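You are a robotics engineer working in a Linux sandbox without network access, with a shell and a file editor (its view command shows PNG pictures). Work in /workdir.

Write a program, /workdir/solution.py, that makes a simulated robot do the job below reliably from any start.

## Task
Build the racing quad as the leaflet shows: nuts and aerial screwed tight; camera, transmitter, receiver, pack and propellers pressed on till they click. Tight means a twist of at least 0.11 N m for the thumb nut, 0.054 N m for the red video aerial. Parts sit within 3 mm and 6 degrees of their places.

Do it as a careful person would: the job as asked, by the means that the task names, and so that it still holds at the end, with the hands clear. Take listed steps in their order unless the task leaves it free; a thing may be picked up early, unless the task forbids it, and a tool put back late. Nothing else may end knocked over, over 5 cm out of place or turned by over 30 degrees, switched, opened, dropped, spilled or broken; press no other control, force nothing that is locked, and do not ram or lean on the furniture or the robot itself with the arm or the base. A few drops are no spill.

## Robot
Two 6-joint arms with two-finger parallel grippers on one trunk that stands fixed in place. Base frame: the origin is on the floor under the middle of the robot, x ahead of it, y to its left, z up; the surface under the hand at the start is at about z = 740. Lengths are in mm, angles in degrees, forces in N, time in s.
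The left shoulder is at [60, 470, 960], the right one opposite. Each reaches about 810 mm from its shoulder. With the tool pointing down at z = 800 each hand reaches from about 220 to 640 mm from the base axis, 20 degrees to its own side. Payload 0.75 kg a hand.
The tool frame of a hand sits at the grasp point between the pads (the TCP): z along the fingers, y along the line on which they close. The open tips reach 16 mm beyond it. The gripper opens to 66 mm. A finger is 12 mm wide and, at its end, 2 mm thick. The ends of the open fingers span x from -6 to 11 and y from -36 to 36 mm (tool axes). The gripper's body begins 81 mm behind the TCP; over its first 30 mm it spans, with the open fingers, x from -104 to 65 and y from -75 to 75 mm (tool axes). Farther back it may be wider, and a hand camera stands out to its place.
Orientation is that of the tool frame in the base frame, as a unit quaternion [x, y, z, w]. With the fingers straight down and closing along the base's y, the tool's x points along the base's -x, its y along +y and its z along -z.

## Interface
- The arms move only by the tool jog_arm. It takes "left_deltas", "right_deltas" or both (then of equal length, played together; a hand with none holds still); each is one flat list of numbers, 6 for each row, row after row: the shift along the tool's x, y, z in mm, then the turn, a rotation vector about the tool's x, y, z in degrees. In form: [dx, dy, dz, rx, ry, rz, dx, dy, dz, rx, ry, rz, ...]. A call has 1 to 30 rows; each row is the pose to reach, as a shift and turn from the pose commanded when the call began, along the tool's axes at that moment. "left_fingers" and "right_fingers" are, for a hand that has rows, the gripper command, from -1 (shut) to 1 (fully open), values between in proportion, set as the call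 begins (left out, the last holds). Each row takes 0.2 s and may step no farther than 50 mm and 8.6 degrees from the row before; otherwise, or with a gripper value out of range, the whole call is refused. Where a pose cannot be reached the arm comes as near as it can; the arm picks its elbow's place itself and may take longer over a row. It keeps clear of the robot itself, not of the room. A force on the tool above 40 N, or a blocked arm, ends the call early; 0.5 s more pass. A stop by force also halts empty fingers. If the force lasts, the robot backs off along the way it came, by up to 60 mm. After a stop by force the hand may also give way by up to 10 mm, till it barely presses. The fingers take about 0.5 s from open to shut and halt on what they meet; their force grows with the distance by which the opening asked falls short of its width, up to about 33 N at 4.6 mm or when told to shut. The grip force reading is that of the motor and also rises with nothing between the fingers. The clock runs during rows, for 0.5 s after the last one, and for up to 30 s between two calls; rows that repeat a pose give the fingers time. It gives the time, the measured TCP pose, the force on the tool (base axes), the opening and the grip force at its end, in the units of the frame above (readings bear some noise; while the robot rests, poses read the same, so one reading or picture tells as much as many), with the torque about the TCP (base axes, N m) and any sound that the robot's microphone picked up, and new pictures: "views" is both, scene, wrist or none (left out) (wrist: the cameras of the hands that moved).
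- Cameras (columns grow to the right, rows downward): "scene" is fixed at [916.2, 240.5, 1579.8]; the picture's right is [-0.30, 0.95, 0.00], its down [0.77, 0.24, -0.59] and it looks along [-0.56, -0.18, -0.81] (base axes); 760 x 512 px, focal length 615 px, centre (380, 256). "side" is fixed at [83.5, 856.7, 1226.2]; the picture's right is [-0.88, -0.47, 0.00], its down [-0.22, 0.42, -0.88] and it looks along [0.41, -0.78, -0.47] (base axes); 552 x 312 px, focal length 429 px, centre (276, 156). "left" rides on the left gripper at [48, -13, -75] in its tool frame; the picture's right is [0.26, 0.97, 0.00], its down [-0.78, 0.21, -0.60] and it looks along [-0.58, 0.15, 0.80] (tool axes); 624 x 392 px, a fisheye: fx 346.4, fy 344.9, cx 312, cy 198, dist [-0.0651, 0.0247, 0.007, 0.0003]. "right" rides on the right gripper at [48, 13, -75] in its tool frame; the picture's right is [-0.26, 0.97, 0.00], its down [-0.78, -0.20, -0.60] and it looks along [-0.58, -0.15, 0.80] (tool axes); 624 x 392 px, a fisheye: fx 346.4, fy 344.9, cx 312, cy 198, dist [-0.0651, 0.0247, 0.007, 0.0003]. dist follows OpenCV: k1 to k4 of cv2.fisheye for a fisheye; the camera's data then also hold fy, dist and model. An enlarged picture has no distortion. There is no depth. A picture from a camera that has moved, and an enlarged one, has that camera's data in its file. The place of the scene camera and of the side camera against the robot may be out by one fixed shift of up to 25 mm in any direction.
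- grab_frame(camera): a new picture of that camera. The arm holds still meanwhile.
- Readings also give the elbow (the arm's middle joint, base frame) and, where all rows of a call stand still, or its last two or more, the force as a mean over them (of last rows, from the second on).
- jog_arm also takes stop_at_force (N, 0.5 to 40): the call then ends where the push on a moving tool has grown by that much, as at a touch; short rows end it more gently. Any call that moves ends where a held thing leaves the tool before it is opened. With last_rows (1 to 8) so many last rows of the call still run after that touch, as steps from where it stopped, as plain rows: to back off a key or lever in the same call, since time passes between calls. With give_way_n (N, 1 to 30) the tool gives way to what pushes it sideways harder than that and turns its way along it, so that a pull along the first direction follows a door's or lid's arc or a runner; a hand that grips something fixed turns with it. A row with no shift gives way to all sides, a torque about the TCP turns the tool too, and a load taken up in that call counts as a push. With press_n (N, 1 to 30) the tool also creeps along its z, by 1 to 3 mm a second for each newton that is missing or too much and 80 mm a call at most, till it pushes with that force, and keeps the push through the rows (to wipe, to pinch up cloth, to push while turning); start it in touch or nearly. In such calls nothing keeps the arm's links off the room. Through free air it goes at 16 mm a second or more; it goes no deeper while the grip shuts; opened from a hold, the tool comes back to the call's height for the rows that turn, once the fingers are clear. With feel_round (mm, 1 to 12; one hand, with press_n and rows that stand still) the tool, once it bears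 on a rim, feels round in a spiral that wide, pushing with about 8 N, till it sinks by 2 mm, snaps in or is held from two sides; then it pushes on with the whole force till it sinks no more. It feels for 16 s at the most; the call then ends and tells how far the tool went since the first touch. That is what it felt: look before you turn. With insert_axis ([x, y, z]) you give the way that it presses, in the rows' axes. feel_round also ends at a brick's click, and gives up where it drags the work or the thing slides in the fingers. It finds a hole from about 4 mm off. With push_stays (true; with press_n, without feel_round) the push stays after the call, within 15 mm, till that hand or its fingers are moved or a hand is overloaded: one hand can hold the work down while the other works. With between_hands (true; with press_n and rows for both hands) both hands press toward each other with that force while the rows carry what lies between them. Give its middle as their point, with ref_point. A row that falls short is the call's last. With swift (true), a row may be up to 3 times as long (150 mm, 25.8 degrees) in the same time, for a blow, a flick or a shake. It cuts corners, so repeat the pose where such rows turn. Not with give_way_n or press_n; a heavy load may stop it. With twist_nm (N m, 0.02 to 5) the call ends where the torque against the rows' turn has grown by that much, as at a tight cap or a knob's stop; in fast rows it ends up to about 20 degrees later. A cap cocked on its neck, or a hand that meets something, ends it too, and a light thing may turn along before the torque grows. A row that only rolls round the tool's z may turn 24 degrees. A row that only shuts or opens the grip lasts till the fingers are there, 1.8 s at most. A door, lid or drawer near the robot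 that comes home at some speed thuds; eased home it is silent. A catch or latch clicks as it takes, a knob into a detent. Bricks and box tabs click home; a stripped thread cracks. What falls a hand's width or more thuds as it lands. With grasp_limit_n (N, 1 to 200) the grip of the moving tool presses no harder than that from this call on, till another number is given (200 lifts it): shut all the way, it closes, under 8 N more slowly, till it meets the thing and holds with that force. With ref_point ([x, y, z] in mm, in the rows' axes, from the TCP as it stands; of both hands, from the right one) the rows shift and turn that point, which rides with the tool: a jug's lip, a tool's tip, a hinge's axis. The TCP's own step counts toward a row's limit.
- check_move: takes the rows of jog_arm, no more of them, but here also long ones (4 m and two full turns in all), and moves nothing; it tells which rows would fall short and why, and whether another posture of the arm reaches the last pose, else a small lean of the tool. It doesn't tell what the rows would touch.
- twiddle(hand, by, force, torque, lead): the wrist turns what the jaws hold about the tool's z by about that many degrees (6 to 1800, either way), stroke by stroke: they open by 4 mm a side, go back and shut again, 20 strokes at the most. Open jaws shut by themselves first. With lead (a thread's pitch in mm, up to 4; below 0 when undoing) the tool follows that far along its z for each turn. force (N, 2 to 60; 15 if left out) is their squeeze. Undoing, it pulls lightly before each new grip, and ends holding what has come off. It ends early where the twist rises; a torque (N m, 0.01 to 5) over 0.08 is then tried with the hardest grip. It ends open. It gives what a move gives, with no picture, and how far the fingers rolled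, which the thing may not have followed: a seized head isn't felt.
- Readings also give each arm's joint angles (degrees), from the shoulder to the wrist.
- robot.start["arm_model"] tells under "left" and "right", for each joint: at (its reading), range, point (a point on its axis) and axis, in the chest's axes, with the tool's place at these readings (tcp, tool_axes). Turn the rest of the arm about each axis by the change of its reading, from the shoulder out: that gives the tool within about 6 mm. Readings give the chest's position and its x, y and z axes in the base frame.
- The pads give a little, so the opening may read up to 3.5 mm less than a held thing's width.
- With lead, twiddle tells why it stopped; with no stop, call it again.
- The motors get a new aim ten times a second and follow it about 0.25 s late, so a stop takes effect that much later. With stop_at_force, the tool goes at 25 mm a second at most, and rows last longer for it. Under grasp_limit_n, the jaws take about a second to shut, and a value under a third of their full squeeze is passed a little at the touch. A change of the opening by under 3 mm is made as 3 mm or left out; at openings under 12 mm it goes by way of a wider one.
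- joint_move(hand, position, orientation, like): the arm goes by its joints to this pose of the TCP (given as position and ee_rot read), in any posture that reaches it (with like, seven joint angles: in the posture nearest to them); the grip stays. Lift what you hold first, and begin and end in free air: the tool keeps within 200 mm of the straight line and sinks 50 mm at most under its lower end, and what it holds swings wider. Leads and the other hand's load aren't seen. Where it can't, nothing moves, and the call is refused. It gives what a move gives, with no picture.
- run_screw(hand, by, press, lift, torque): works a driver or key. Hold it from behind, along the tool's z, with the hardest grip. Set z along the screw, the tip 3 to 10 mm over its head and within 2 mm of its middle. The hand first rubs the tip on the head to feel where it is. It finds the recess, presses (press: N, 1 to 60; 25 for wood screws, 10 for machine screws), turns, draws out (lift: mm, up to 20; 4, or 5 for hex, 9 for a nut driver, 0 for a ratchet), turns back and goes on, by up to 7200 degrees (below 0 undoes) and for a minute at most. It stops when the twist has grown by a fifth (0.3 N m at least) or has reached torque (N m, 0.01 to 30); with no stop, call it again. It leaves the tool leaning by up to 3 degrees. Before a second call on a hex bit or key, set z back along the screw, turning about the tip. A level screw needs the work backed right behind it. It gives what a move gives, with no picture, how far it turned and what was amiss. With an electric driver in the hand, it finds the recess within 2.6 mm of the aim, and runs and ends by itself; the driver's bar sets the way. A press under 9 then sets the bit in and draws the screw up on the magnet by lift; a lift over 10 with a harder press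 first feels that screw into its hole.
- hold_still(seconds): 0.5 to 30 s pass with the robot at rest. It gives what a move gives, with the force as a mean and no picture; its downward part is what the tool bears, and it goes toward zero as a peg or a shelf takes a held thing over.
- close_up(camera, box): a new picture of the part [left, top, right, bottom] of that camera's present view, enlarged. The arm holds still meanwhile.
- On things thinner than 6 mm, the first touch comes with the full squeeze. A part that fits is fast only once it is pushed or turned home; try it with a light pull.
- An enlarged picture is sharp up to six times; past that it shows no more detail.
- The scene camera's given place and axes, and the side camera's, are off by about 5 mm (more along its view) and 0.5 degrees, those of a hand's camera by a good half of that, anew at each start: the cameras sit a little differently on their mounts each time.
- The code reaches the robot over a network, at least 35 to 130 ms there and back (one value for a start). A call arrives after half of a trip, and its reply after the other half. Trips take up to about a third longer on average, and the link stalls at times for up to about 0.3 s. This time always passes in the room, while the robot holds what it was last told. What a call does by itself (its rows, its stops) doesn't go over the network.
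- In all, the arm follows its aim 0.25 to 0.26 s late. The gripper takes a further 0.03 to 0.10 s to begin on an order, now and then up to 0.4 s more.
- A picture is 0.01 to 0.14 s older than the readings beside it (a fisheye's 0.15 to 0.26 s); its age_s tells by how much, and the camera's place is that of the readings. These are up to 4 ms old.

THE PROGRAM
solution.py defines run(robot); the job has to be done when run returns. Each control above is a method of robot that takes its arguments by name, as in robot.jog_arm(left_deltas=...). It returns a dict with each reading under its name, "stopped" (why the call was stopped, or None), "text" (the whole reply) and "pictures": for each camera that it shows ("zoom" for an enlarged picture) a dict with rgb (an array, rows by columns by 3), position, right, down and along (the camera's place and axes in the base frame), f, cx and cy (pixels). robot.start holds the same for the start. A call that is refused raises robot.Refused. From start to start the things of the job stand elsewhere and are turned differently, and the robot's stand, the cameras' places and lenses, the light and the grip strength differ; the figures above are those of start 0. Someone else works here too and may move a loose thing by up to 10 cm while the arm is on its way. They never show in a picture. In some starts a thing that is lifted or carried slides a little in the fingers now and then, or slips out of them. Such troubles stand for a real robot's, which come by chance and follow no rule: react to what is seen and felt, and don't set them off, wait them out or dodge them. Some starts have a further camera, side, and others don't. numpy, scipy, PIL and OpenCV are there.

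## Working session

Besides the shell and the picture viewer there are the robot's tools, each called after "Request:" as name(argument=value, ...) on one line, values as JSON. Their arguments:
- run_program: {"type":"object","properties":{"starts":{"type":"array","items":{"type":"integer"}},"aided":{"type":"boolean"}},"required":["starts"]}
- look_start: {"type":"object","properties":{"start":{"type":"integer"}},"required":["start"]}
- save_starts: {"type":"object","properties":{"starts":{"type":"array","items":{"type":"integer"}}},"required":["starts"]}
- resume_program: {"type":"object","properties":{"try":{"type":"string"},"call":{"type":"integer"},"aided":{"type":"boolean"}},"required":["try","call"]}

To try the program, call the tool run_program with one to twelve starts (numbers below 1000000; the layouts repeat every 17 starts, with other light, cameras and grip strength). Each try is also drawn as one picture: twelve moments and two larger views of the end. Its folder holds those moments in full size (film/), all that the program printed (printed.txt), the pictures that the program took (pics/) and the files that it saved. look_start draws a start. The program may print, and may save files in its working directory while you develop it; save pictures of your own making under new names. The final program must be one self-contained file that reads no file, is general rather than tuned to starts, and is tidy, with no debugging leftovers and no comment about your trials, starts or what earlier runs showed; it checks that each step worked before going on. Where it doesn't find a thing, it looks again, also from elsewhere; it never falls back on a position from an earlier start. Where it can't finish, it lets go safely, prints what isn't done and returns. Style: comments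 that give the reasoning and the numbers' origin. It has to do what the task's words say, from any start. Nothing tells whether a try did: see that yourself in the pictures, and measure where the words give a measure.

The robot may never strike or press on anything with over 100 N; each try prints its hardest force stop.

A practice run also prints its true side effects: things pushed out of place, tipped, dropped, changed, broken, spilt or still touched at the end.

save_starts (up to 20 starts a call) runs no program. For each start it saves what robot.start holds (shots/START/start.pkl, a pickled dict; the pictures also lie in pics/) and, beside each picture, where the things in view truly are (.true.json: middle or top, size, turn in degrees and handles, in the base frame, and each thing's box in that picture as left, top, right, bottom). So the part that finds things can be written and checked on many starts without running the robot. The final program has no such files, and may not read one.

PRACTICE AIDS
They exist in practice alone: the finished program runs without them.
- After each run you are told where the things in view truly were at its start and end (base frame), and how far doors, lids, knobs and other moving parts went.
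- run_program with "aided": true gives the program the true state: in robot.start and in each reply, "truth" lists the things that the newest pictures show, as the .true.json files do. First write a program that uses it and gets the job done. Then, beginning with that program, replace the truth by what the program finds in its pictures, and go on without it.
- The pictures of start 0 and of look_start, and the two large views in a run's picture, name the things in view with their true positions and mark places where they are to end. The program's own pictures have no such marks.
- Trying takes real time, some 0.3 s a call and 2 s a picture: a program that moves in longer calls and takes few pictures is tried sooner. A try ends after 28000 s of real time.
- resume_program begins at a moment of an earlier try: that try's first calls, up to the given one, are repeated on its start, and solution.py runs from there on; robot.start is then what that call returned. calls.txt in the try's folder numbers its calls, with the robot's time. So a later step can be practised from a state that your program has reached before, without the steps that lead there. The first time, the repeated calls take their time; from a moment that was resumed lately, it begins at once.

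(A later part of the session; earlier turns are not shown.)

```bash
cd /workdir && wc -l src/*.py && cat src/g_arm.py
```

```text
   126 src/a_geom.py
   195 src/b_shape.py
   139 src/c_models.py
   280 src/d_vision.py
   115 src/e_grid.py
   146 src/f_kinematics.py
   250 src/g_arm.py
   326 src/h_find.py
    70 src/i_kit.py
   186 src/j_bench.py
   125 src/k_plan.py
   287 src/l_look.py
   249 src/m_handle.py
   155 src/mm_fix.py
   147 src/n_build.py
  2796 total
[ctx7] exp/e20.py = partial batches by layout (starts 0..16 only); dev/t_fix.py offline stroke/push test; dev/memlog.sh -> /tmp/mem.log
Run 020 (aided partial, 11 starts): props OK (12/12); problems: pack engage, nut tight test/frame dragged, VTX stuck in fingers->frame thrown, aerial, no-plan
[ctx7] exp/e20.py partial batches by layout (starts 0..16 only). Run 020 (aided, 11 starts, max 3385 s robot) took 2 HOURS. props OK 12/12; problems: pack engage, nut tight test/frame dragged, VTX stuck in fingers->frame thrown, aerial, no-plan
# ============================================================================
# Moving an arm and looking with its camera.
# ============================================================================
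OPEN = 66.0


class Arm:
    """One arm.  Paths are lists of joint readings; poses are true poses of the tool."""

    # Every joint comes to its last stop the same way round, so friction leaves it
    # short by a like amount each time.  The run-up lifts the tool some 30 mm.
    RUN_UP = np.array([-0.7, -2.5, -1.3, 1.5, 3.0, 1.5])
    STIFFNESS = np.array([330, 330, 330, 150, 150, 150])    # N m a radian, from pressing on the bench
    RUN_IN = (1, 1, 0.7, 0.5, 0.35, 0.22, 0.12, 0.06, 0.02, 0, 0)

    def __init__(self, robot, side):
        self.robot, self.side = robot, side
        self.sign = 1 if side == "left" else -1
        start = robot.start
        self.shoulder = np.add(start["arm_model"][side]["point"][1], start["chest position"])
        self.clicks = 0                 # clips heard to take, less those heard to let go
        self.read(start)
        self.aim, self.lag = self.q.copy(), np.zeros(6)
        self.way = np.zeros(6)
        # How far each joint trails its aim (degrees) going up in angle, and going down.
        self.trail = np.array([[-0.14, -0.42, -0.4, -0.2, -0.2, -0.2], [0.12, 1.3, 0.4, 0.2, 0.25, 0.15]])
        self.short = np.array([0.16, 0.37, 0.31, 0.14, 0.17, 0.03])     # the same at the end of a slow run
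        self.lens = {k: v for k, v in start["pictures"][side].items() if k != "rgb"}
        axes = Rotation.from_matrix(np.array([self.lens[k] for k in ("right", "down", "along")]).T)
        mount = inv(chain(self.q)[0]) @ pose(axes.as_matrix(), self.lens["position"] - self.shoulder)
        self.calibration = Calibration(self.shoulder, mount)
        self.patch, self.patched_at = np.zeros(6), EYE
        self.grey = None
        self.held, self.held_width, self.in_hand, self.weighed = None, 0.0, EYE, 0.0

    def read(self, reply):
        """The tool's pose is read more finely than the joints, so it sharpens their angles."""
        side = self.side
        q = np.delete(reply[side + "_joint angles"], 2) * np.where([1, 0, 0, 1, 0, 1], -self.sign, 1)
        read = pose(Rotation.from_quat(reply[side + "_ee_rot"]).as_matrix(),
                    reply[side + "_position"] - self.shoulder)
        J, trust = jacobian(q), belief(0.04, 0.06)
        self.q = q + np.linalg.solve(J.T @ trust @ J + np.eye(6) / 0.03 ** 2,
                                     J.T @ trust @ gap(read, chain(q)[0]))
        self.reply, self.width = reply, reply[side + "_grip_width"]
        self.force = np.array(reply.get(side + "_mean force", reply[side + "_ft_force"]), float)
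        # Only the last joint is nearly free of friction, so only the torque about its axis is of use.
        self.twist = float(read[:3, 2] @ reply[side + "_torque"])
        self.listen(reply)

    def listen(self, reply):
        heard = str(reply.get("heard"))
        self.clicks += heard.count("snap") + heard.count("click") - heard.count("pop")

    # ------------------------------------------------------------ true poses
    @property
    def mount(self):
        return self.calibration.mount

    def _patch(self, T):
        """The newest fix mends the calibration, the less the farther from where it was made."""
        way = gap(T, self.patched_at)
        share = np.exp(-(norm(way[3:]) / 150) ** 2 - (norm(way[:3]) / 0.6) ** 2)
        centre = self.patched_at[:3, 3]
        return shift(share * self.patch[3:]) @ about(centre, exp_rot(share * self.patch[:3]))

    def tool_at(self, q):
        T = self.calibration.tool(q)
        return self._patch(T) @ T

    @property
    def tool(self):
        return self.tool_at(self.q)

    def joints(self, T, near=None):
        """The readings for a pose, or for an array of poses near one."""
        return self.calibration.joints(inv(self._patch(T if near is None else near)) @ T)

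    def truly(self, camera):
        """Take this as where the camera truly is now."""
        self.patched_at = self.calibration.tool(self.q)
        self.patch = gap(camera @ inv(self.mount), self.patched_at)

    # ---------------------------------------------------------------- moving
    def send(self, aims, **options):
        """Play these joint aims as rows.  False if the robot stopped on the way."""
        if not np.isfinite(aims).all():
            return False
        rows, last = [], self.aim
        for aim in aims:
            step = gap(*chain(np.array([aim, last]))[0])
            count = int(max(norm(step[3:]) / 44, np.degrees(norm(step[:3])) / 7.5, np.abs(aim - last).max() / 12)) + 1
            rows += [last + (aim - last) * (k + 1) / count for k in range(count)]
            last = aim
        for part in np.array_split(np.array(rows), -(-len(rows) // 30)):
            steps = inv(chain(self.aim)[0]) @ chain(part)[0]
            deltas = np.c_[steps[:, :3, 3], np.degrees(log_rot(steps[:, :3, :3]))]
            self.read(self.robot.jog_arm(**{self.side + "_deltas": deltas.ravel().tolist()}, **options))
            self.aim = part[-1]
            if self.reply["stopped"]:
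                # A stop makes the pose reached the pose commanded.
                self.aim, self.lag, self.way = self.q.copy(), np.zeros(6), np.zeros(6)
                return False
        return True

    def _trail(self, q, way):
        """The shoulder's friction grows with its load, which is 6 N m halfway out."""
        load = np.ones(6)
        load[1] = max(weights_on(q)[1], 1.5) / 6
        return np.where(way > 0, self.trail[0], self.trail[1] * load), load

    def follow(self, path, pace=38.0, rest=2, **options):
        """Go along a path at up to 'pace' mm a row, easing in and out; what is out of reach is left off.

        Where a joint turns round, its aim first jumps across the band in which it sticks.
        """
        path = np.array([self.q, *(q for q in path if leeway(q) > -3)])
        if len(path) == 1:
            return False
        steps = np.diff(path, axis=0)
        middles = np.einsum("nij,nj->ni", jacobian(path[:-1] + steps / 2), steps)
        lengths = np.maximum(np.linalg.norm(middles[:, 3:], axis=1),
                             np.maximum(300 * np.linalg.norm(middles[:, :3], axis=1), 3 * np.abs(steps).max(1)))
        marks = np.r_[0, np.cumsum(lengths + 1e-6)]
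        aims, gone, speed, last = [], 0.0, 0.0, self.q
        self.lag = self.q - self.aim
        while gone < marks[-1]:
            speed = min(pace, 1.6 * speed + 0.2 * pace, 0.55 * (marks[-1] - gone) + 0.8)
            gone = min(gone + speed, marks[-1])
            q = np.array([np.interp(gone, marks, column) for column in path.T])
            ahead = np.array([np.interp(gone + 4, marks, column) for column in path.T]) - last
            moving = np.abs(ahead) > 0.12
            turned = moving & (np.sign(ahead) != self.way)
            self.way = np.where(moving, np.sign(ahead), self.way)
            renew = turned | moving & (gone > 25)
            self.lag = np.where(renew, self._trail(q, self.way)[0], self.lag)
            aims.append(q - self.lag)
            last = q
        went = self.send(aims + aims[-1:] * rest, **options)
        if went and marks[-1] > 60:
            trail, load = self._trail(self.q, self.way)
            tail = path[-1] - np.array([np.interp(marks[-1] - 30, marks, column) for column in path.T])
            miss = np.clip(self.q - self.aim - trail, -0.5, 0.5) * (tail * self.way > 0.6)
            self.trail += 0.2 * miss * np.array([self.way > 0, (self.way < 0) / load])
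        return went

    def line(self, T):
        """The path that takes the tool straight to a pose."""
        here = self.tool
        step = gap(T, here)
        count = int(max(norm(step[3:]) / 12, np.degrees(norm(step[:3])) / 5)) + 1
        return [self.joints(between(here, T, (k + 1) / count)) for k in range(count)]

    def run_up(self, q, point):
        """A step of all the joints, each well beyond its friction, that lifts a point of the tool straight up."""
        J = jacobian(q, apply(chain(q)[0], point))[3:5]
        free, tries = [0, 3, 4], []
        for signs in itertools.product((1, -1), repeat=3):
            step = self.RUN_UP.copy()
            step[free] *= signs
            A = J[:, free] * np.abs(step[free])
            change = -A.T @ np.linalg.solve(A @ A.T + 0.3 * np.eye(2), J @ step)
            step[free] += change * np.abs(step[free])
            small = np.maximum(0.7 - np.abs(step / self.RUN_UP), 0).sum()
            tries.append((0.3 * norm(change) + norm(J @ step) + 8 * small - 0.1 * sum(signs), step))
        return min(tries, key=lambda one: one[0])[1]

    def above(self, T, point):
        """The joint angles from which the run to this pose begins."""
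        goal = self.joints(T)
        return goal + self.run_up(goal, point) if leeway(goal) > 0 else goal

    def settle(self, T, point, within=0.5, tries=6):
        """Bring a point of the tool to its place, with run-ups till it is near enough."""
        goal = self.joints(T)
        if leeway(goal) < 0:
            return False
        step = self.run_up(goal, point)
        for k in range(tries):
            if (self.q - goal)[1] > 0.6 * step[1] and not self.follow([goal + step], 16, 0):
                return False
            self.way = -np.sign(step)
            aim = goal + self.way * self.short
            if not self.send([aim + share * step for share in self.RUN_IN]):
                return False
            miss = apply(self.tool, point) - apply(T, point)
            if miss[2] > 3.5:
                return False
            self.lag = goal - aim
            self.short -= 0.35 * self.way * np.clip(self.q - goal, -0.6, 0.6)
            if norm(miss[:2]) < within * (1 + 0.2 * k) and abs(miss[2]) < max(within, 1.5 - within):
                break
        return True

    def creep(self, step, pace=2.0, **options):
        """Shift the aim without regard to where the arm is, so that no joint is kicked."""
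        here, count = self.tool, int(norm(step) / pace) + 2
        start = self.joints(here)
        return self.send([self.aim + self.joints(shift(step * min(k + 1, count) / count) @ here) - start
                          for k in range(count + 1)], **options)

    def flex(self, force, point, q=None):
        """How far the aims must lead the joints for a point of the tool to push with this force."""
        q = self.q if q is None else q
        torques = np.degrees(jacobian(q, apply(chain(q)[0], point))[3:].T @ force) / 1000
        return np.degrees(torques / self.STIFFNESS)

    def swing(self, path, point, push=0.0, mend=0.0):
        """Go evenly along a path, a row for each pose, pushing down on the way.

        'mend' is added to the aims by and by.  Joints that hardly move are left stuck where they are.
        """
        aims = []
        for k, (last, q) in enumerate(zip(path, path[1:])):
            moving = np.abs(q - last) > 0.05
            self.way = np.where(moving, np.sign(q - last), self.way)
            self.lag = np.where(moving, self._trail(q, self.way)[0], self.lag)
            slack = q - self.lag + mend * (k + 1) / (len(path) - 1)
            aims.append(slack + self.flex(-push * Z, point, q))
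        return self.send(aims + [slack])

    def rise(self, height, **options):
        """Go straight up, gently at first."""
        return self.follow(self.line(shift(0, 0, height) @ self.tool), 12, **options)

    def fingers(self, width, **options):
        command = float(np.clip(2 * width / OPEN - 1, -1, 1))
        return self.send([self.aim] * 3, **{self.side + "_fingers": command}, **options)

    # --------------------------------------------------------------- looking
    def zoom(self, target=None, radius=60.0):
        """An enlarged picture of a ball round the target, or of the whole middle of the view."""
        camera, lens = self.tool @ self.mount, self.lens
        size, centre, half = np.array([624, 392]), np.array([312, 196]), 196
        if target is not None:
            local = apply(inv(camera), target)
            off = np.arctan2(norm(local[:2]), local[2])
            centre = (lens["cx"], lens["cy"]) + lens["f"] * off * (1 + lens["dist"][0] * off ** 2) * unit(local[:2])
            half = int(np.clip(lens["f"] * np.arctan2(radius, norm(local)), 55, 196))
        corner = np.clip(centre - half, 0, size - 2 * half).astype(int)
        box = np.r_[corner, corner + 2 * half].tolist()
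        reply = self.robot.close_up(camera=self.side, box=box)
        self.listen(reply)
        picture = Picture(reply["pictures"]["zoom"], camera, self.grey)
        self.grey = picture.grey
        picture.q, picture.width = self.q, self.width
        picture.blockers = [(FINGERS[side], inv(self.mount) @ shift(0, side * self.width / 2, 0), 1.0) for side in (-1, 1)]
        return picture
```

```bash
cd /workdir && cat src/m_handle.py
```

```text
# ============================================================================
# Taking parts up, setting them down and putting them on their seats.
# ============================================================================
class Seat:
    """Where a part goes on its host, and how it is fixed there: 'lay', 'click' or 'screw'.

    The host is the part on another seat.  The part first meets its pins or guides 'entry' mm above its
    place, and merely laid on them it 'rests' so high.  'keys' are the points of its foot that have to meet them.
    """

    def __init__(self, kind, under, at, way, entry, rests=0.0, keys=((0, 0, 0),)):
        self.name, self.kind, self.under, self.at = kind.name, kind, under, at
        self.way, self.entry, self.rests, self.keys = way, entry, rests, np.array(keys, float)
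        self.part, self.done = None, False

    @property
    def host(self):
        return self.under.part

    def goals(self):
        """Every pose in which the part is right; one that is free to turn comes in steps of 20 degrees."""
        turns = 18 if self.kind in (PURPLE, GREEN, NUT, AERIAL) else self.kind.turns
        ways = pose(spin(2, np.arange(turns) * 360 / turns))
        if self.kind is NUT:
            ways = np.concatenate([ways, ways @ NUT.likes[1]])
        return self.host.T @ self.at @ ways

    def nearest(self, T):
        return min(self.goals(), key=lambda goal: turn_of(inv(goal) @ T))

    def misses(self, T, goal):
        """How far each key is from its place, in the host's axes; a round part's turn does not count."""
        return (apply(T, self.keys) - apply(goal, self.keys)) @ self.host.T[:3, :3]

    def holds(self, T):
        """Whether a part in this pose is on its pins or in its guides, with a margin to the task's 3 mm and 6 degrees."""
        goal = self.nearest(T)
        misses = self.misses(T, goal)
        misses[:, 2] -= np.clip(misses[:, 2], 0, self.rests)
        return np.abs(misses).max() < 1.8 and angle(T[:3, 2], goal[:3, 2]) < (4 if self.way == "lay" else 8)


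class Hands(Lookout):
    """The skills of the hands."""

    def holding(self, arm):
        """The pads give, so the opening reads up to 3.5 mm less than the part is wide."""
        return -4.6 < arm.width - arm.held_width < 3

    def weigh(self, arm, picture, doubt=1.0):
        """Measure how the held part sits in the hand.  False if the picture does not show it there."""
        thing, tool = arm.held, picture.camera @ inv(arm.mount)
        others = nearby(thing.shape, tool @ arm.in_hand, self.bench.others(thing))

        def fitted(in_hand, scale):
            T = tool @ in_hand
            # The pads fix it across the fingers; along them it may slide, and it may turn between them.
            covariance = np.linalg.inv(belief(np.array([1, 2, 1]) * scale, np.array([0.8, 0.3, 0.8]) * scale, tool[:3, :3]))
            prior = np.linalg.inv(widened(covariance, apply(T, thing.shape.centre) - apply(tool, PAD)))
            return fit(thing.shape, T, [picture], prior, min(2.5 * scale, 6), others, 900)

        found = fitted(arm.in_hand, doubt)
        if found.quality < max(0.5, arm.weighed - 0.2):
            # It may have swung round between the pads, or slid along them; but that has to explain much more.
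            swings = [about(PAD, rot(Y, turn)) for turn in range(-48, 49, 8)]
            slides = [shift(x, 0, z) for x in (-6, 0, 6) for z in (-5, 0, 5)]
            start, least, length = arm.in_hand, found.quality + 0.12, 0.6 * found.length
            for moves in (swings, slides, swings[4:9]):
                best = max((fitted(move @ start, 2.5) for move in moves), key=lambda one: one.quality * (one.length > length))
                start = inv(tool) @ best.T
                if best.quality > least and best.length > length:
                    found, least = best, best.quality
                if found.quality > 0.65:
                    break
        arm.weighed = found.quality
        if found.quality > 0.3:
            arm.in_hand = inv(tool) @ found.T
        note(what='weigh', q=found.quality, n=picture.n, T=found.T, kind=thing.kind.name, in_hand=arm.in_hand)
        return found.quality > 0.3

    def snap_held(self, arm, seat=None, doubt=1.0, free=True):
        """A picture of the held part, and of its seat if it is near."""
        T, shape = arm.tool @ arm.in_hand, arm.held.shape
        middle = apply(T, shape.centre if seat is None else (shape.centre + seat.keys[0]) / 2)
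        picture = self.snap(arm, middle, max(shape.radius + 15, 60), seat and seat.host, free)
        return self.holding(arm) and self.weigh(arm, picture, doubt)

    def release(self, arm):
        """Open, no wider than there is room, and go straight up."""
        thing = arm.held
        thing.T = arm.tool @ arm.in_hand
        arm.fingers(self.bench.relief(thing).opening(arm.tool, max(arm.held_width, arm.width), 1.5))
        arm.held = None
        arm.rise(40)

    def pick(self, thing, plan):
        """Take a part up.  False if it has moved, or the fingers did not get it."""
        arm, grips = plan.arm, thing.kind.grips
        width, grip = grips.widths[plan.grip], grips.tools[plan.grip]
        tool = plan.start @ grip
        opening = self.bench.relief(thing).opening(tool, width + 0.6 * turn_of(inv(thing.T) @ plan.start), 3)
        if not self.travel(arm, arm.above(tool, PAD), opening):
            return False
        seen = self.snap(arm, thing.centre, max(thing.shape.radius + 15, 60), thing).host
        note(what='hover', q=seen.quality, off=gap(seen.T, thing.T))
        if seen.quality < 0.3:
            return False
        if not arm.settle(tool, PAD, 0.9, 3):
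            thing.failed.append(grip)
            arm.rise(40)
            return False
        arm.held, arm.held_width, arm.weighed = thing, width, 0.0
        arm.in_hand = inv(arm.tool) @ plan.start
        arm.in_hand[1, 3] = inv(grip)[1, 3]
        arm.fingers(0)
        note(what='grip', width=arm.width, expected=width)
        if not self.holding(arm):
            thing.failed.append(grip)
            arm.fingers(opening)
            arm.held = None
            arm.rise(40)
            return False
        self.bench.vacate(thing)
        arm.rise(35)
        self.snap_held(arm, doubt=2)
        return True

    def set_down(self, arm, tool):
        """Stand the held part on the mat, with the tool turned and placed about like this."""
        thing = arm.held
        for last in (False, True):
            T = shift(0, 0, MAT + 0.2 - apply(tool @ arm.in_hand, thing.shape.vertices)[:, 2].min()) @ tool
            T = shift(0, 0, max(0.3 - self.bench.relief(thing).finger_room(T[None], np.array([arm.width]))[0][0], 0)) @ T
            if last:
                arm.settle(T, PAD, 1.2, 1)
            elif not self.travel(arm, arm.above(T, PAD)) or not self.snap_held(arm):
                return False
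        self.release(arm)
        thing.T = thing.kind.settled(thing.T, MAT)
        return True

    def aim(self, arm, seat, goal, offset):
        """Bring the held part just over its pins, checking by pictures till it is right to half a millimetre."""
        hover = shift((seat.entry + 3) * seat.host.T[:3, 2] + offset) @ goal
        for k in range(5):
            if not arm.settle(hover @ inv(arm.in_hand), apply(arm.in_hand, seat.keys[0])) \
                    or not self.snap_held(arm, seat, 0.6):
                return False
            misses = seat.misses(arm.tool @ arm.in_hand, hover)
            note(what='aim', misses=misses, tries=k)
            if np.linalg.norm(misses[:, :2], axis=1).max() < 0.55 + 0.12 * k:
                break
        return True

    def height(self, arm, seat, goal):
        """How far the held part's highest key is above its place."""
        return seat.misses(arm.tool @ arm.in_hand, goal)[:, 2].max()

    def fits(self, arm, goal):
        """Whether the hand can bring the part there, as it now sits between the fingers."""
        tool = goal[None] @ inv(arm.in_hand)
        room = self.bench.relief(arm.held).finger_room(tool, np.array([arm.held_width]))[0][0]
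        return leeway(arm.joints(tool[0])) > 1 and room > -1

    def engage(self, arm, seat, goal):
        """Get the held part onto its pins.  After a miss it tries again, a little to one side."""
        up, key = seat.host.T[:3, 2], apply(arm.in_hand, seat.keys[0])
        low = max(seat.entry - 6, seat.rests)
        start = shift((seat.entry + 3) * up) @ goal @ inv(arm.in_hand)
        if not (self.fits(arm, goal) and self.travel(arm, arm.above(start, key)) and self.snap_held(arm, seat)):
            return False
        for attempt in range(7):
            offset = rot(Z, 137 * attempt) @ X * 0.4 * np.sqrt(max(attempt - 1, 0))
            if not self.aim(arm, seat, goal, offset):
                return False
            clicks = arm.clicks
            arm.creep(-up * (self.height(arm, seat, goal) - low + 1.5 * (low == seat.rests)))
            by_reading = self.height(arm, seat, goal)
            if not self.snap_held(arm, seat, 1.5, False):
                return False
            note(what='engage', misses=seat.misses(arm.tool @ arm.in_hand, goal), reading=by_reading, force=arm.force)
            if self.height(arm, seat, goal) < 0.55 * seat.entry + 0.45 * low or arm.clicks != clicks:
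                return True
            arm.rise(12)
        return False

    def press(self, arm, point):
        """Push straight down at a point of the tool, harder and harder, till something clicks.

        Push fits need up to 30 N, and the joints' friction takes a few more.
        """
        rest, last, clicks = arm.aim.copy(), 0.0, arm.clicks
        for force in (6, 12, 18, 24, 30, 35):
            arm.send([rest + arm.flex(-f * Z, point) for f in (*np.linspace(last, force, 5)[1:], force, force)])
            last = force
            note(what='press', force=force, read=arm.force, heard=arm.reply.get('heard'), at=apply(arm.tool, point))
            if arm.clicks > clicks or arm.reply["stopped"]:
                break
        if not arm.reply["stopped"]:
            arm.send([rest + arm.flex(-f * Z, point) for f in np.linspace(last, 0, 4)[1:]])

    def mount(self, arm, seat, goal):
        """Put the held part on its seat and let go.  False if it is still in the hand, or was lost."""
        clicks = arm.clicks
        if not self.engage(arm, seat, goal):
            return False
        for push in (0.5, 2, 4) if seat.way == "lay" else ():
            arm.creep(-seat.host.T[:3, 2] * (self.height(arm, seat, goal) + push), 2.5)
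            self.snap_held(arm, seat, 1.5, False)
            note(what='down', misses=seat.misses(arm.tool @ arm.in_hand, goal), force=arm.force)
            if self.height(arm, seat, goal) < 1.2:
                break
        if seat.way == "click" and arm.clicks <= clicks:
            self.press(arm, PAD)
        self.release(arm)
        return True

    def sight(self, seat):
        """Measure a seat's host afresh: the base plate has play in its jig, and each part on its pins."""
        host = seat.host
        pictures = self.look(apply(host.T, seat.at[:3, 3]), 75, 2, 170)
        others = nearby(host.shape, host.T, self.bench.others(host))
        found = fit(host.shape, host.T, pictures, belief((0.7, 0.7, 2), 1), 3, others, 900)
        if found.quality < 0.5:
            wider = fit(host.shape, host.T, pictures, belief((2, 2, 5), 4), 9, others, 900)
            found = wider if wider.quality > found.quality + 0.08 else found
        note(what='sight', q=found.quality, off=gap(found.T, host.T))
        if found.quality > 0.4:
            self.bench.move(host, found.T)
        return found.quality > 0.4

    def check(self, thing, seat):
        """Look at a part that was put on its seat.  True if it sits there."""
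        host, radius = seat.host, max(thing.shape.radius + 20, 70)
        goal = seat.nearest(thing.T)
        pictures = self.look(thing.centre, radius, 2, max(165, 2.2 * radius), host=host)
        others = nearby(thing.shape, goal, self.bench.others(thing))
        starts = (goal, thing.T) + (shift(0, 0, seat.rests) @ goal,) * (seat.way == "screw")
        found = max((fit(thing.shape, T, pictures, belief(3, 2), 3, others, 900) for T in starts),
                    key=lambda one: one.quality)
        note(what='check', q=found.quality, misses=seat.misses(found.T, goal), turn=turn_of(inv(goal) @ found.T), tilt=angle(found.T[:3, 2], goal[:3, 2]))
        on_host = inv(host.T) @ found.T
        seen = [picture.host.T for picture in pictures if picture.host.edges > 0.45]
        if seen:
            self.bench.move(host, between(seen[0], seen[-1], 0.5))
        thing.T = host.T @ on_host
        return found.quality > 0.35 and seat.holds(thing.T)
```

```bash
cd /workdir && cat src/mm_fix.py src/n_build.py
```

```text
# ============================================================================
# Screwing, and pushing home with the fingertips.
# ============================================================================
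# Where the pads take hold (height and width), the twist to reach, and the squeeze while it runs and at the end.
# The twists are about twice those asked for.  The pads hold 1.7 times the squeeze at the rim, so the
# first squeeze slips before it does harm, and the second a little beyond that twist.
Thread = collections.namedtuple("Thread", "height width twist running tightening")
THREADS = {NUT: Thread(8.6, 13.8, 0.19, 15, 27), AERIAL: Thread(63, 18, 0.11, 13, 15)}
LEAD = 0.7 / 360                        # mm a degree, on both threads
TIPS = np.array([(x, y, 16.0) for x in FINGER_CUTS[0][1:3] for y in (-1, 1)])
# A point on each part's top to push on; pushing on the aerial seats the transmitter under it.
CROWNS = {CAMERA: (-4, 0, 24), TRANSMITTER: (-6.5, 0, 16.5), AERIAL: (0, 0, 74.1), RECEIVER: (0, 0, 13),
          PACK: (0, 0, 26), PURPLE: (0, 0, 8.9), GREEN: (0, 0, 8.9)}


class Fixer(Hands):
    """Makes parts fast that stand on their seats."""

    def stroke(self, thing, centre):
        """The arm, the first pose and the degrees of the longest clockwise stroke round an upright axis.

        The far threads are out of reach with the fingers straight down.  There the hand leans,
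        and the whole arm carries it round the axis.
        """
        leans, turns = np.arange(-45, 46, 5), np.arange(0, -360, -5)
        R = spin(2, turns) @ spin(1, leans)[:, None] @ DOWN
        # Upright, the part is held on the last joint's very axis, so that no other joint has to move.
        pads = PAD * Z + 2 * X * (leans != 0)[:, None, None]
        links = pose(R, centre - (R @ pads[..., None])[..., 0]).reshape(-1, 4, 4)
        relief, choices = self.bench.relief(thing), []
        for arm in self.arms:
            tools = links @ arm.calibration.flange
            cost = awkwardness(arm, tools)
            free = cost < 9
            free[free] = np.isfinite(relief.crowding(tools[free], np.full(free.sum(), THREADS[thing.kind].width), 2))
            runs = np.cumprod([np.roll(free.reshape(R.shape[:2]), -k, 1) for k in range(67)], 0).sum(0)
            worth = (5 * runs * (1 + (leans == 0))[:, None] - 1.5 * np.abs(leans)[:, None]).ravel() - 1.5 * np.where(free, cost, np.inf)
            best = worth.argmax()
            choices.append((worth[best] - 15 * (arm in self.parked), arm, tools[best], 5 * (runs.ravel()[best] - 1)))
        return max(choices, key=lambda choice: choice[0])[1:]

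    def screw(self, thing, seat, height):
        """Turn a part that stands so high on its thread, stroke by stroke.  True once it is tight."""
        thread = THREADS[thing.kind]
        centre = apply(seat.host.T, seat.at[:3, 3]) + thread.height * Z
        arm, tool, stroke = self.stroke(thing, centre)
        pad, opening, upright = apply(inv(tool), centre), thread.width + 8, -tool[2, 2]
        note(what='stroke', side=arm.side, lean=angle(tool[:3, 2], -Z), degrees=stroke)
        if stroke < 30 or not self.travel(arm, arm.above(shift(0, 0, height) @ tool, pad), opening):
            return False
        self.snap(arm, centre, 60, seat.host)
        left, tight, twists, mend = height / LEAD, False, [0.0], np.zeros(6)

        def arc(first, last, left):
            """Joint angles every 6 degrees at most, sinking with the thread; 'left' degrees remain at the first."""
            turns = np.linspace(first, last, int(abs(last - first) / 6.01) + 2)
            heights = LEAD * np.maximum(left - np.maximum(turns - first, 0), 0)
            R = spin(2, -turns)
            return arm.joints(pose(R, centre + heights[:, None] * Z - R @ centre) @ tool, tool)

        while left > -720 and not tight:
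            start = shift(0, 0, LEAD * max(left, 0)) @ tool
            miss = apply(arm.tool, pad) - apply(start, pad)
            if (norm(miss[:2]) > 1.6 or abs(miss[2]) > 2.2) and not arm.settle(start, pad, 0.7, 3):
                break
            # Near the end it goes in short steps and reads the twist after each: slipping pads would drag the quad.
            careful = left < 200 or twists[-1] > 0.6 * thread.twist
            arm.fingers(0, grasp_limit_n=thread.tightening if careful else thread.running)
            turned, arm.held_width = 0, thread.width
            while turned < stroke and self.holding(arm) and not tight:
                step = min(15 if careful else left - 150, stroke - turned)
                arm.swing(arc(turned, turned + step, left), pad, 4)
                turned, left = turned + step, left - step
                twists.append(arm.twist / upright)
                tight = careful and (np.mean(twists[-2:]) > thread.twist and min(twists[-2:]) > 0.7 * thread.twist
                                     or np.mean(twists[-5:]) > 0.8 * thread.twist)
                note(what='turn', left=left, step=step, twist=twists[-1], width=arm.width, force=arm.force, miss=miss,
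                     off=apply(arm.tool, pad) - centre - LEAD * max(left, 0) * Z)
                if not careful or arm.reply["stopped"]:
                    break
            gripped = self.holding(arm) and not arm.reply["stopped"]
            arm.fingers(opening)
            if tight or not gripped:
                break
            back = arc(turned, 0, left)
            arm.swing(back, pad, 0, mend)
            mend += 0.5 * np.clip(back[-1] - arm.q, -0.6, 0.6) * (np.abs(back[-1] - back[0]) > 0.5)
        arm.fingers(opening, grasp_limit_n=200)
        arm.rise(40)
        thing.T = shift(0, 0, LEAD * max(left, 0)) @ seat.nearest(thing.T)
        return bool(tight)

    def fasten(self, thing, seat):
        """Screw a part down, and look whether it is down.  False if it has come off its thread."""
        height = seat.rests
        for _ in range(3):
            tight = self.screw(thing, seat, height)
            counted = seat.misses(thing.T, seat.nearest(thing.T))[0, 2]
            there = self.check(thing, seat)
            height = seat.misses(thing.T, seat.nearest(thing.T))[0, 2]
            seat.done = tight and (there and height < 1.3 or counted < 0.5)
            if seat.done or not there:
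                return seat.done or tight
            height = float(np.clip(height, 0, seat.rests))
        return True

    def push(self, thing, attempt):
        """Press on a part's top with the shut fingers; each attempt holds the hand a little otherwise."""
        point = apply(thing.T, CROWNS[thing.kind])
        if thing.kind is AERIAL:
            point += 1.5 * unit((thing.seat.host.centre - point) * (1, 1, 0))
        turn, lean, roll = (a.ravel() for a in np.meshgrid(
            np.arange(0, 360, 20), (0, 12, 22, 32, 42), np.arange(0, 360, 30)))
        R = spin(2, turn) @ spin(1, lean) @ spin(2, roll) @ DOWN
        shares = np.exp(-(R[:, 2] @ TIPS.T) / 0.5)
        touch = shares @ TIPS / shares.sum(1, keepdims=True)
        tools = pose(R, point - (R @ touch[..., None])[..., 0])
        costs = np.array([awkwardness(arm, tools) + 0.5 * (arm in self.parked) for arm in self.arms])
        near = np.nonzero(costs.min(0) < costs.min() + 5)[0]
        costs = costs[:, near] + self.bench.relief().crowding(shift(0, 0, 2.5) @ tools[near], np.zeros(len(near)), 0) \
            + 0.3 * attempt * np.random.default_rng(attempt).random(len(near))
        if not np.isfinite(costs).any():
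            return
        a, k = np.unravel_index(costs.argmin(), costs.shape)
        arm, hover, touch = self.arms[a], shift(0, 0, 4) @ tools[near[k]], touch[near[k]]
        if self.travel(arm, arm.above(hover, touch), 22):
            self.snap(arm, point, 70, thing)
            arm.fingers(0)
            if arm.settle(hover, touch, 0.8, 3):
                arm.creep((point - apply(arm.tool, touch) - Z) * Z)
                self.press(arm, touch)
            arm.rise(30)

    @property
    def clicks(self):
        return sum(arm.clicks for arm in self.arms)

    def latch(self, seat, due):
        """Push parts home till as many clips hold as should; first this seat's part, then those around it.

        The aerial is a long lever on the transmitter, whose clip mostly lets go while the aerial is screwed on.
        """
        clipped = [thing for thing in self.bench.things if thing.seat and thing.kind in CROWNS]
        clipped = [thing for thing in clipped if thing.seat is not seat
                   and not any(other.seat.host is thing for other in clipped)]
        clipped.sort(key=lambda thing: norm(thing.centre - seat.part.centre))
        own = [seat.part] * (6 if seat.kind is AERIAL else 3 if seat.way == "click" else 0)
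        for attempt, thing in enumerate(own + clipped * (seat.way != "click")):
            if self.clicks >= due:
                break
            self.push(thing, attempt)
            note(what='push', clicks=self.clicks, due=due)
        return self.clicks >= due


# ============================================================================
# The leaflet's steps.
# ============================================================================
def corners(x, y):
    return [(0, 0, 0)] + [(sx * x, sy * y, 0) for sx, sy in SIGNS]


class Builder(Fixer):
    """Takes the steps in their order, and gets each part to its seat by whatever legs it needs."""

    def seats(self):
        """The seats in the leaflet's order; a host is mounted before the parts that go on it."""
        base = Seat(BASE, None, EYE, "lay", 0)
        base.part = self.bench.base
        arms = [Seat(MOTOR_ARM, base, pose(rot(Z, heading((sx, sy))), (sx * STACK, sy * STACK, 0)), "lay", 27,
                     keys=[(0, 0, 0), (18.5, 0, 0)]) for sx, sy in SIGNS]
        top = Seat(TOP, base, shift(0, 0, POST_TOP), "lay", 12, keys=corners(POST_X, POST_Y))
        video = Seat(TRANSMITTER, base, shift(TAIL_SEAT, 0, 0), "click", 7, 1, corners(11, 12))
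        return [
            *arms,
            Seat(CONTROLLER, base, shift(0, 0, 5), "lay", 22, keys=corners(STACK, STACK)),
            Seat(FLIGHT, base, shift(0, 0, 14), "lay", 13, keys=corners(STACK, STACK)),
            video,
            Seat(CAMERA, base, shift(NOSE_SEAT, 0, 0), "click", 6, 1, corners(9.5, 9.5)),
            top,
            *(Seat(NUT, top, shift(sx * POST_X, sy * POST_Y, 3), "screw", 9, 4.5) for sx, sy in SIGNS),
            Seat(RECEIVER, top, shift(-50, 0, 3), "click", 5, 1.5, corners(4, 4)),
            Seat(PACK, top, shift(4, 0, 3), "click", 9, 1.5, corners(24, 17)),
            Seat(AERIAL, video, shift(SOCKET, 0, 20), "screw", 7, 2.8),
            *(Seat(PURPLE if sx == sy else GREEN, arm, shift(MOTOR, 0, 22.1), "click", 8.1, 2)
              for (sx, sy), arm in zip(SIGNS, arms))]

    def drop_off(self, arm):
        """Get rid of a part that cannot go where it was meant to, or note that it has slipped out."""
        thing = arm.held
        if self.holding(arm):
            arm.rise(20)
            thing.T = arm.tool @ arm.in_hand
            spots = free_spots(self.bench, thing, self.arms, False)
            tools = spots @ inv(arm.in_hand)
            costs = awkwardness(arm, tools) + np.linalg.norm(tools[:, :3, 3] - arm.tool[:3, 3], axis=1) / 200 \
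                + self.bench.relief(thing).crowding(shift(0, 0, 3) @ tools, np.full(len(tools), arm.held_width), 1)
            if np.isfinite(costs).any() and self.set_down(arm, tools[costs.argmin()]):
                return
        thing.T = arm.tool @ arm.in_hand
        self.bench.lose(thing)
        arm.held = None
        arm.fingers(OPEN)
        arm.rise(30)

    def locate(self, thing):
        """Make sure where a loose part is, searching for it if need be."""
        for _ in range(3):
            if thing.T is None and not self.search(thing):
                return False
            if self.inspect(thing):
                return True
        return False

    def carry(self, thing, seat):
        """One leg of a part's way.  True if it has arrived, False if it is part of the way, None after a mishap."""
        leg = plan(self.bench, self.arms, thing, seat)
        print(thing.kind.name, bool(seat), leg and (leg.arm.side, round(float(leg.cost), 1), leg.direct), self.arms[0].robot.n)
        if not leg or not self.pick(thing, leg):
            return None
        arm, grip = leg.arm, thing.kind.grips.tools[leg.grip]
        if self.mount(arm, seat, leg.goal) if seat and leg.direct else self.set_down(arm, leg.goal @ grip):
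            return leg.direct
        if self.holding(arm):
            thing.failed.append(grip)
        self.drop_off(arm)
        return None

    def confirm(self, thing, seat, clicked):
        """Make sure that a part is on its seat, screwing it down if it is of that kind."""
        if seat.way == "screw":
            return self.fasten(thing, seat)
        seat.done = clicked or self.check(thing, seat)
        return seat.done

    def bring(self, thing, seat=None):
        """Take a part to a seat, or with no seat to a place aside."""
        troubles, unseen = 0, 0
        for leg in range(20):
            if troubles > 7 or unseen > 2:
                break
            if seat:
                self.uncover(thing, unseen)
                if troubles or seat.host.kind is not BASE and not leg:
                    self.sight(seat)
            if not self.locate(thing):
                unseen += 1
                continue
            # A part that slipped out over its seat may have fallen into place.
            clicks = self.clicks
            arrived = seat and seat.holds(thing.T) or self.carry(thing, seat)
            if arrived and (not seat or self.confirm(thing, seat, seat.way == "click" and self.clicks > clicks)):
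                if seat:
                    thing.seat, seat.part = seat, thing
                return True
            troubles += arrived is not False
        return False

    def clear_site(self, seats):
        """Move the loose parts that lie where a motor arm is to go, or too near it to be picked up later."""
        bench = self.bench
        site = bench.footprint([Thing(MOTOR_ARM, seat.goals()[0]) for seat in seats])
        for thing in bench.loose():
            if site.maps[16].take(Relief.cells(apply(thing.T, thing.shape.edge_points))).max() > 0:
                self.bring(thing)

    def uncover(self, thing, sought):
        """Move what lies on a part.  One that is nowhere to be seen may be under the top plate."""
        bench = self.bench
        for other in sorted(bench.loose(), key=lambda other: -other.shape.radius):
            if other is thing or other.kind not in (TOP, PACK, MOTOR_ARM, CONTROLLER, FLIGHT):
                continue
            if thing.T is None:
                covers = other.kind is TOP and (sought or thing.fresh and other.T[2, 2] < 0.9995)
            else:
                over = Relief(bench.heights([other])).maps[2]
                points = apply(thing.T, thing.shape.face_points)
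                covers = (over.take(Relief.cells(points)) > points[:, 2].max()).mean() > 0.12
            if covers:
                place = other.T
                if self.bring(other) and thing.T is None:
                    thing.last = place
                return

    def choose(self, seat):
        """Of the loose parts of the seat's kind, the one that is easiest to bring."""
        parts = [thing for thing in self.bench.things if thing.kind is seat.kind and not thing.seat]
        seen = [thing for thing in parts if thing.T is not None]
        if len(seen) < 2:
            return (seen or parts)[0]
        legs = [plan(self.bench, self.arms, thing, seat) for thing in seen]
        return seen[int(np.argmin([leg.cost if leg else np.inf for leg in legs]))]

    def fill(self, seat):
        """Do one seat.  False if its part is not on it, so that nothing more can be built on."""
        due = self.clicks + (seat.way == "click")
        if not self.bring(self.choose(seat), seat):
            return False
        seat.done = self.latch(seat, due) and seat.done
        return True
```

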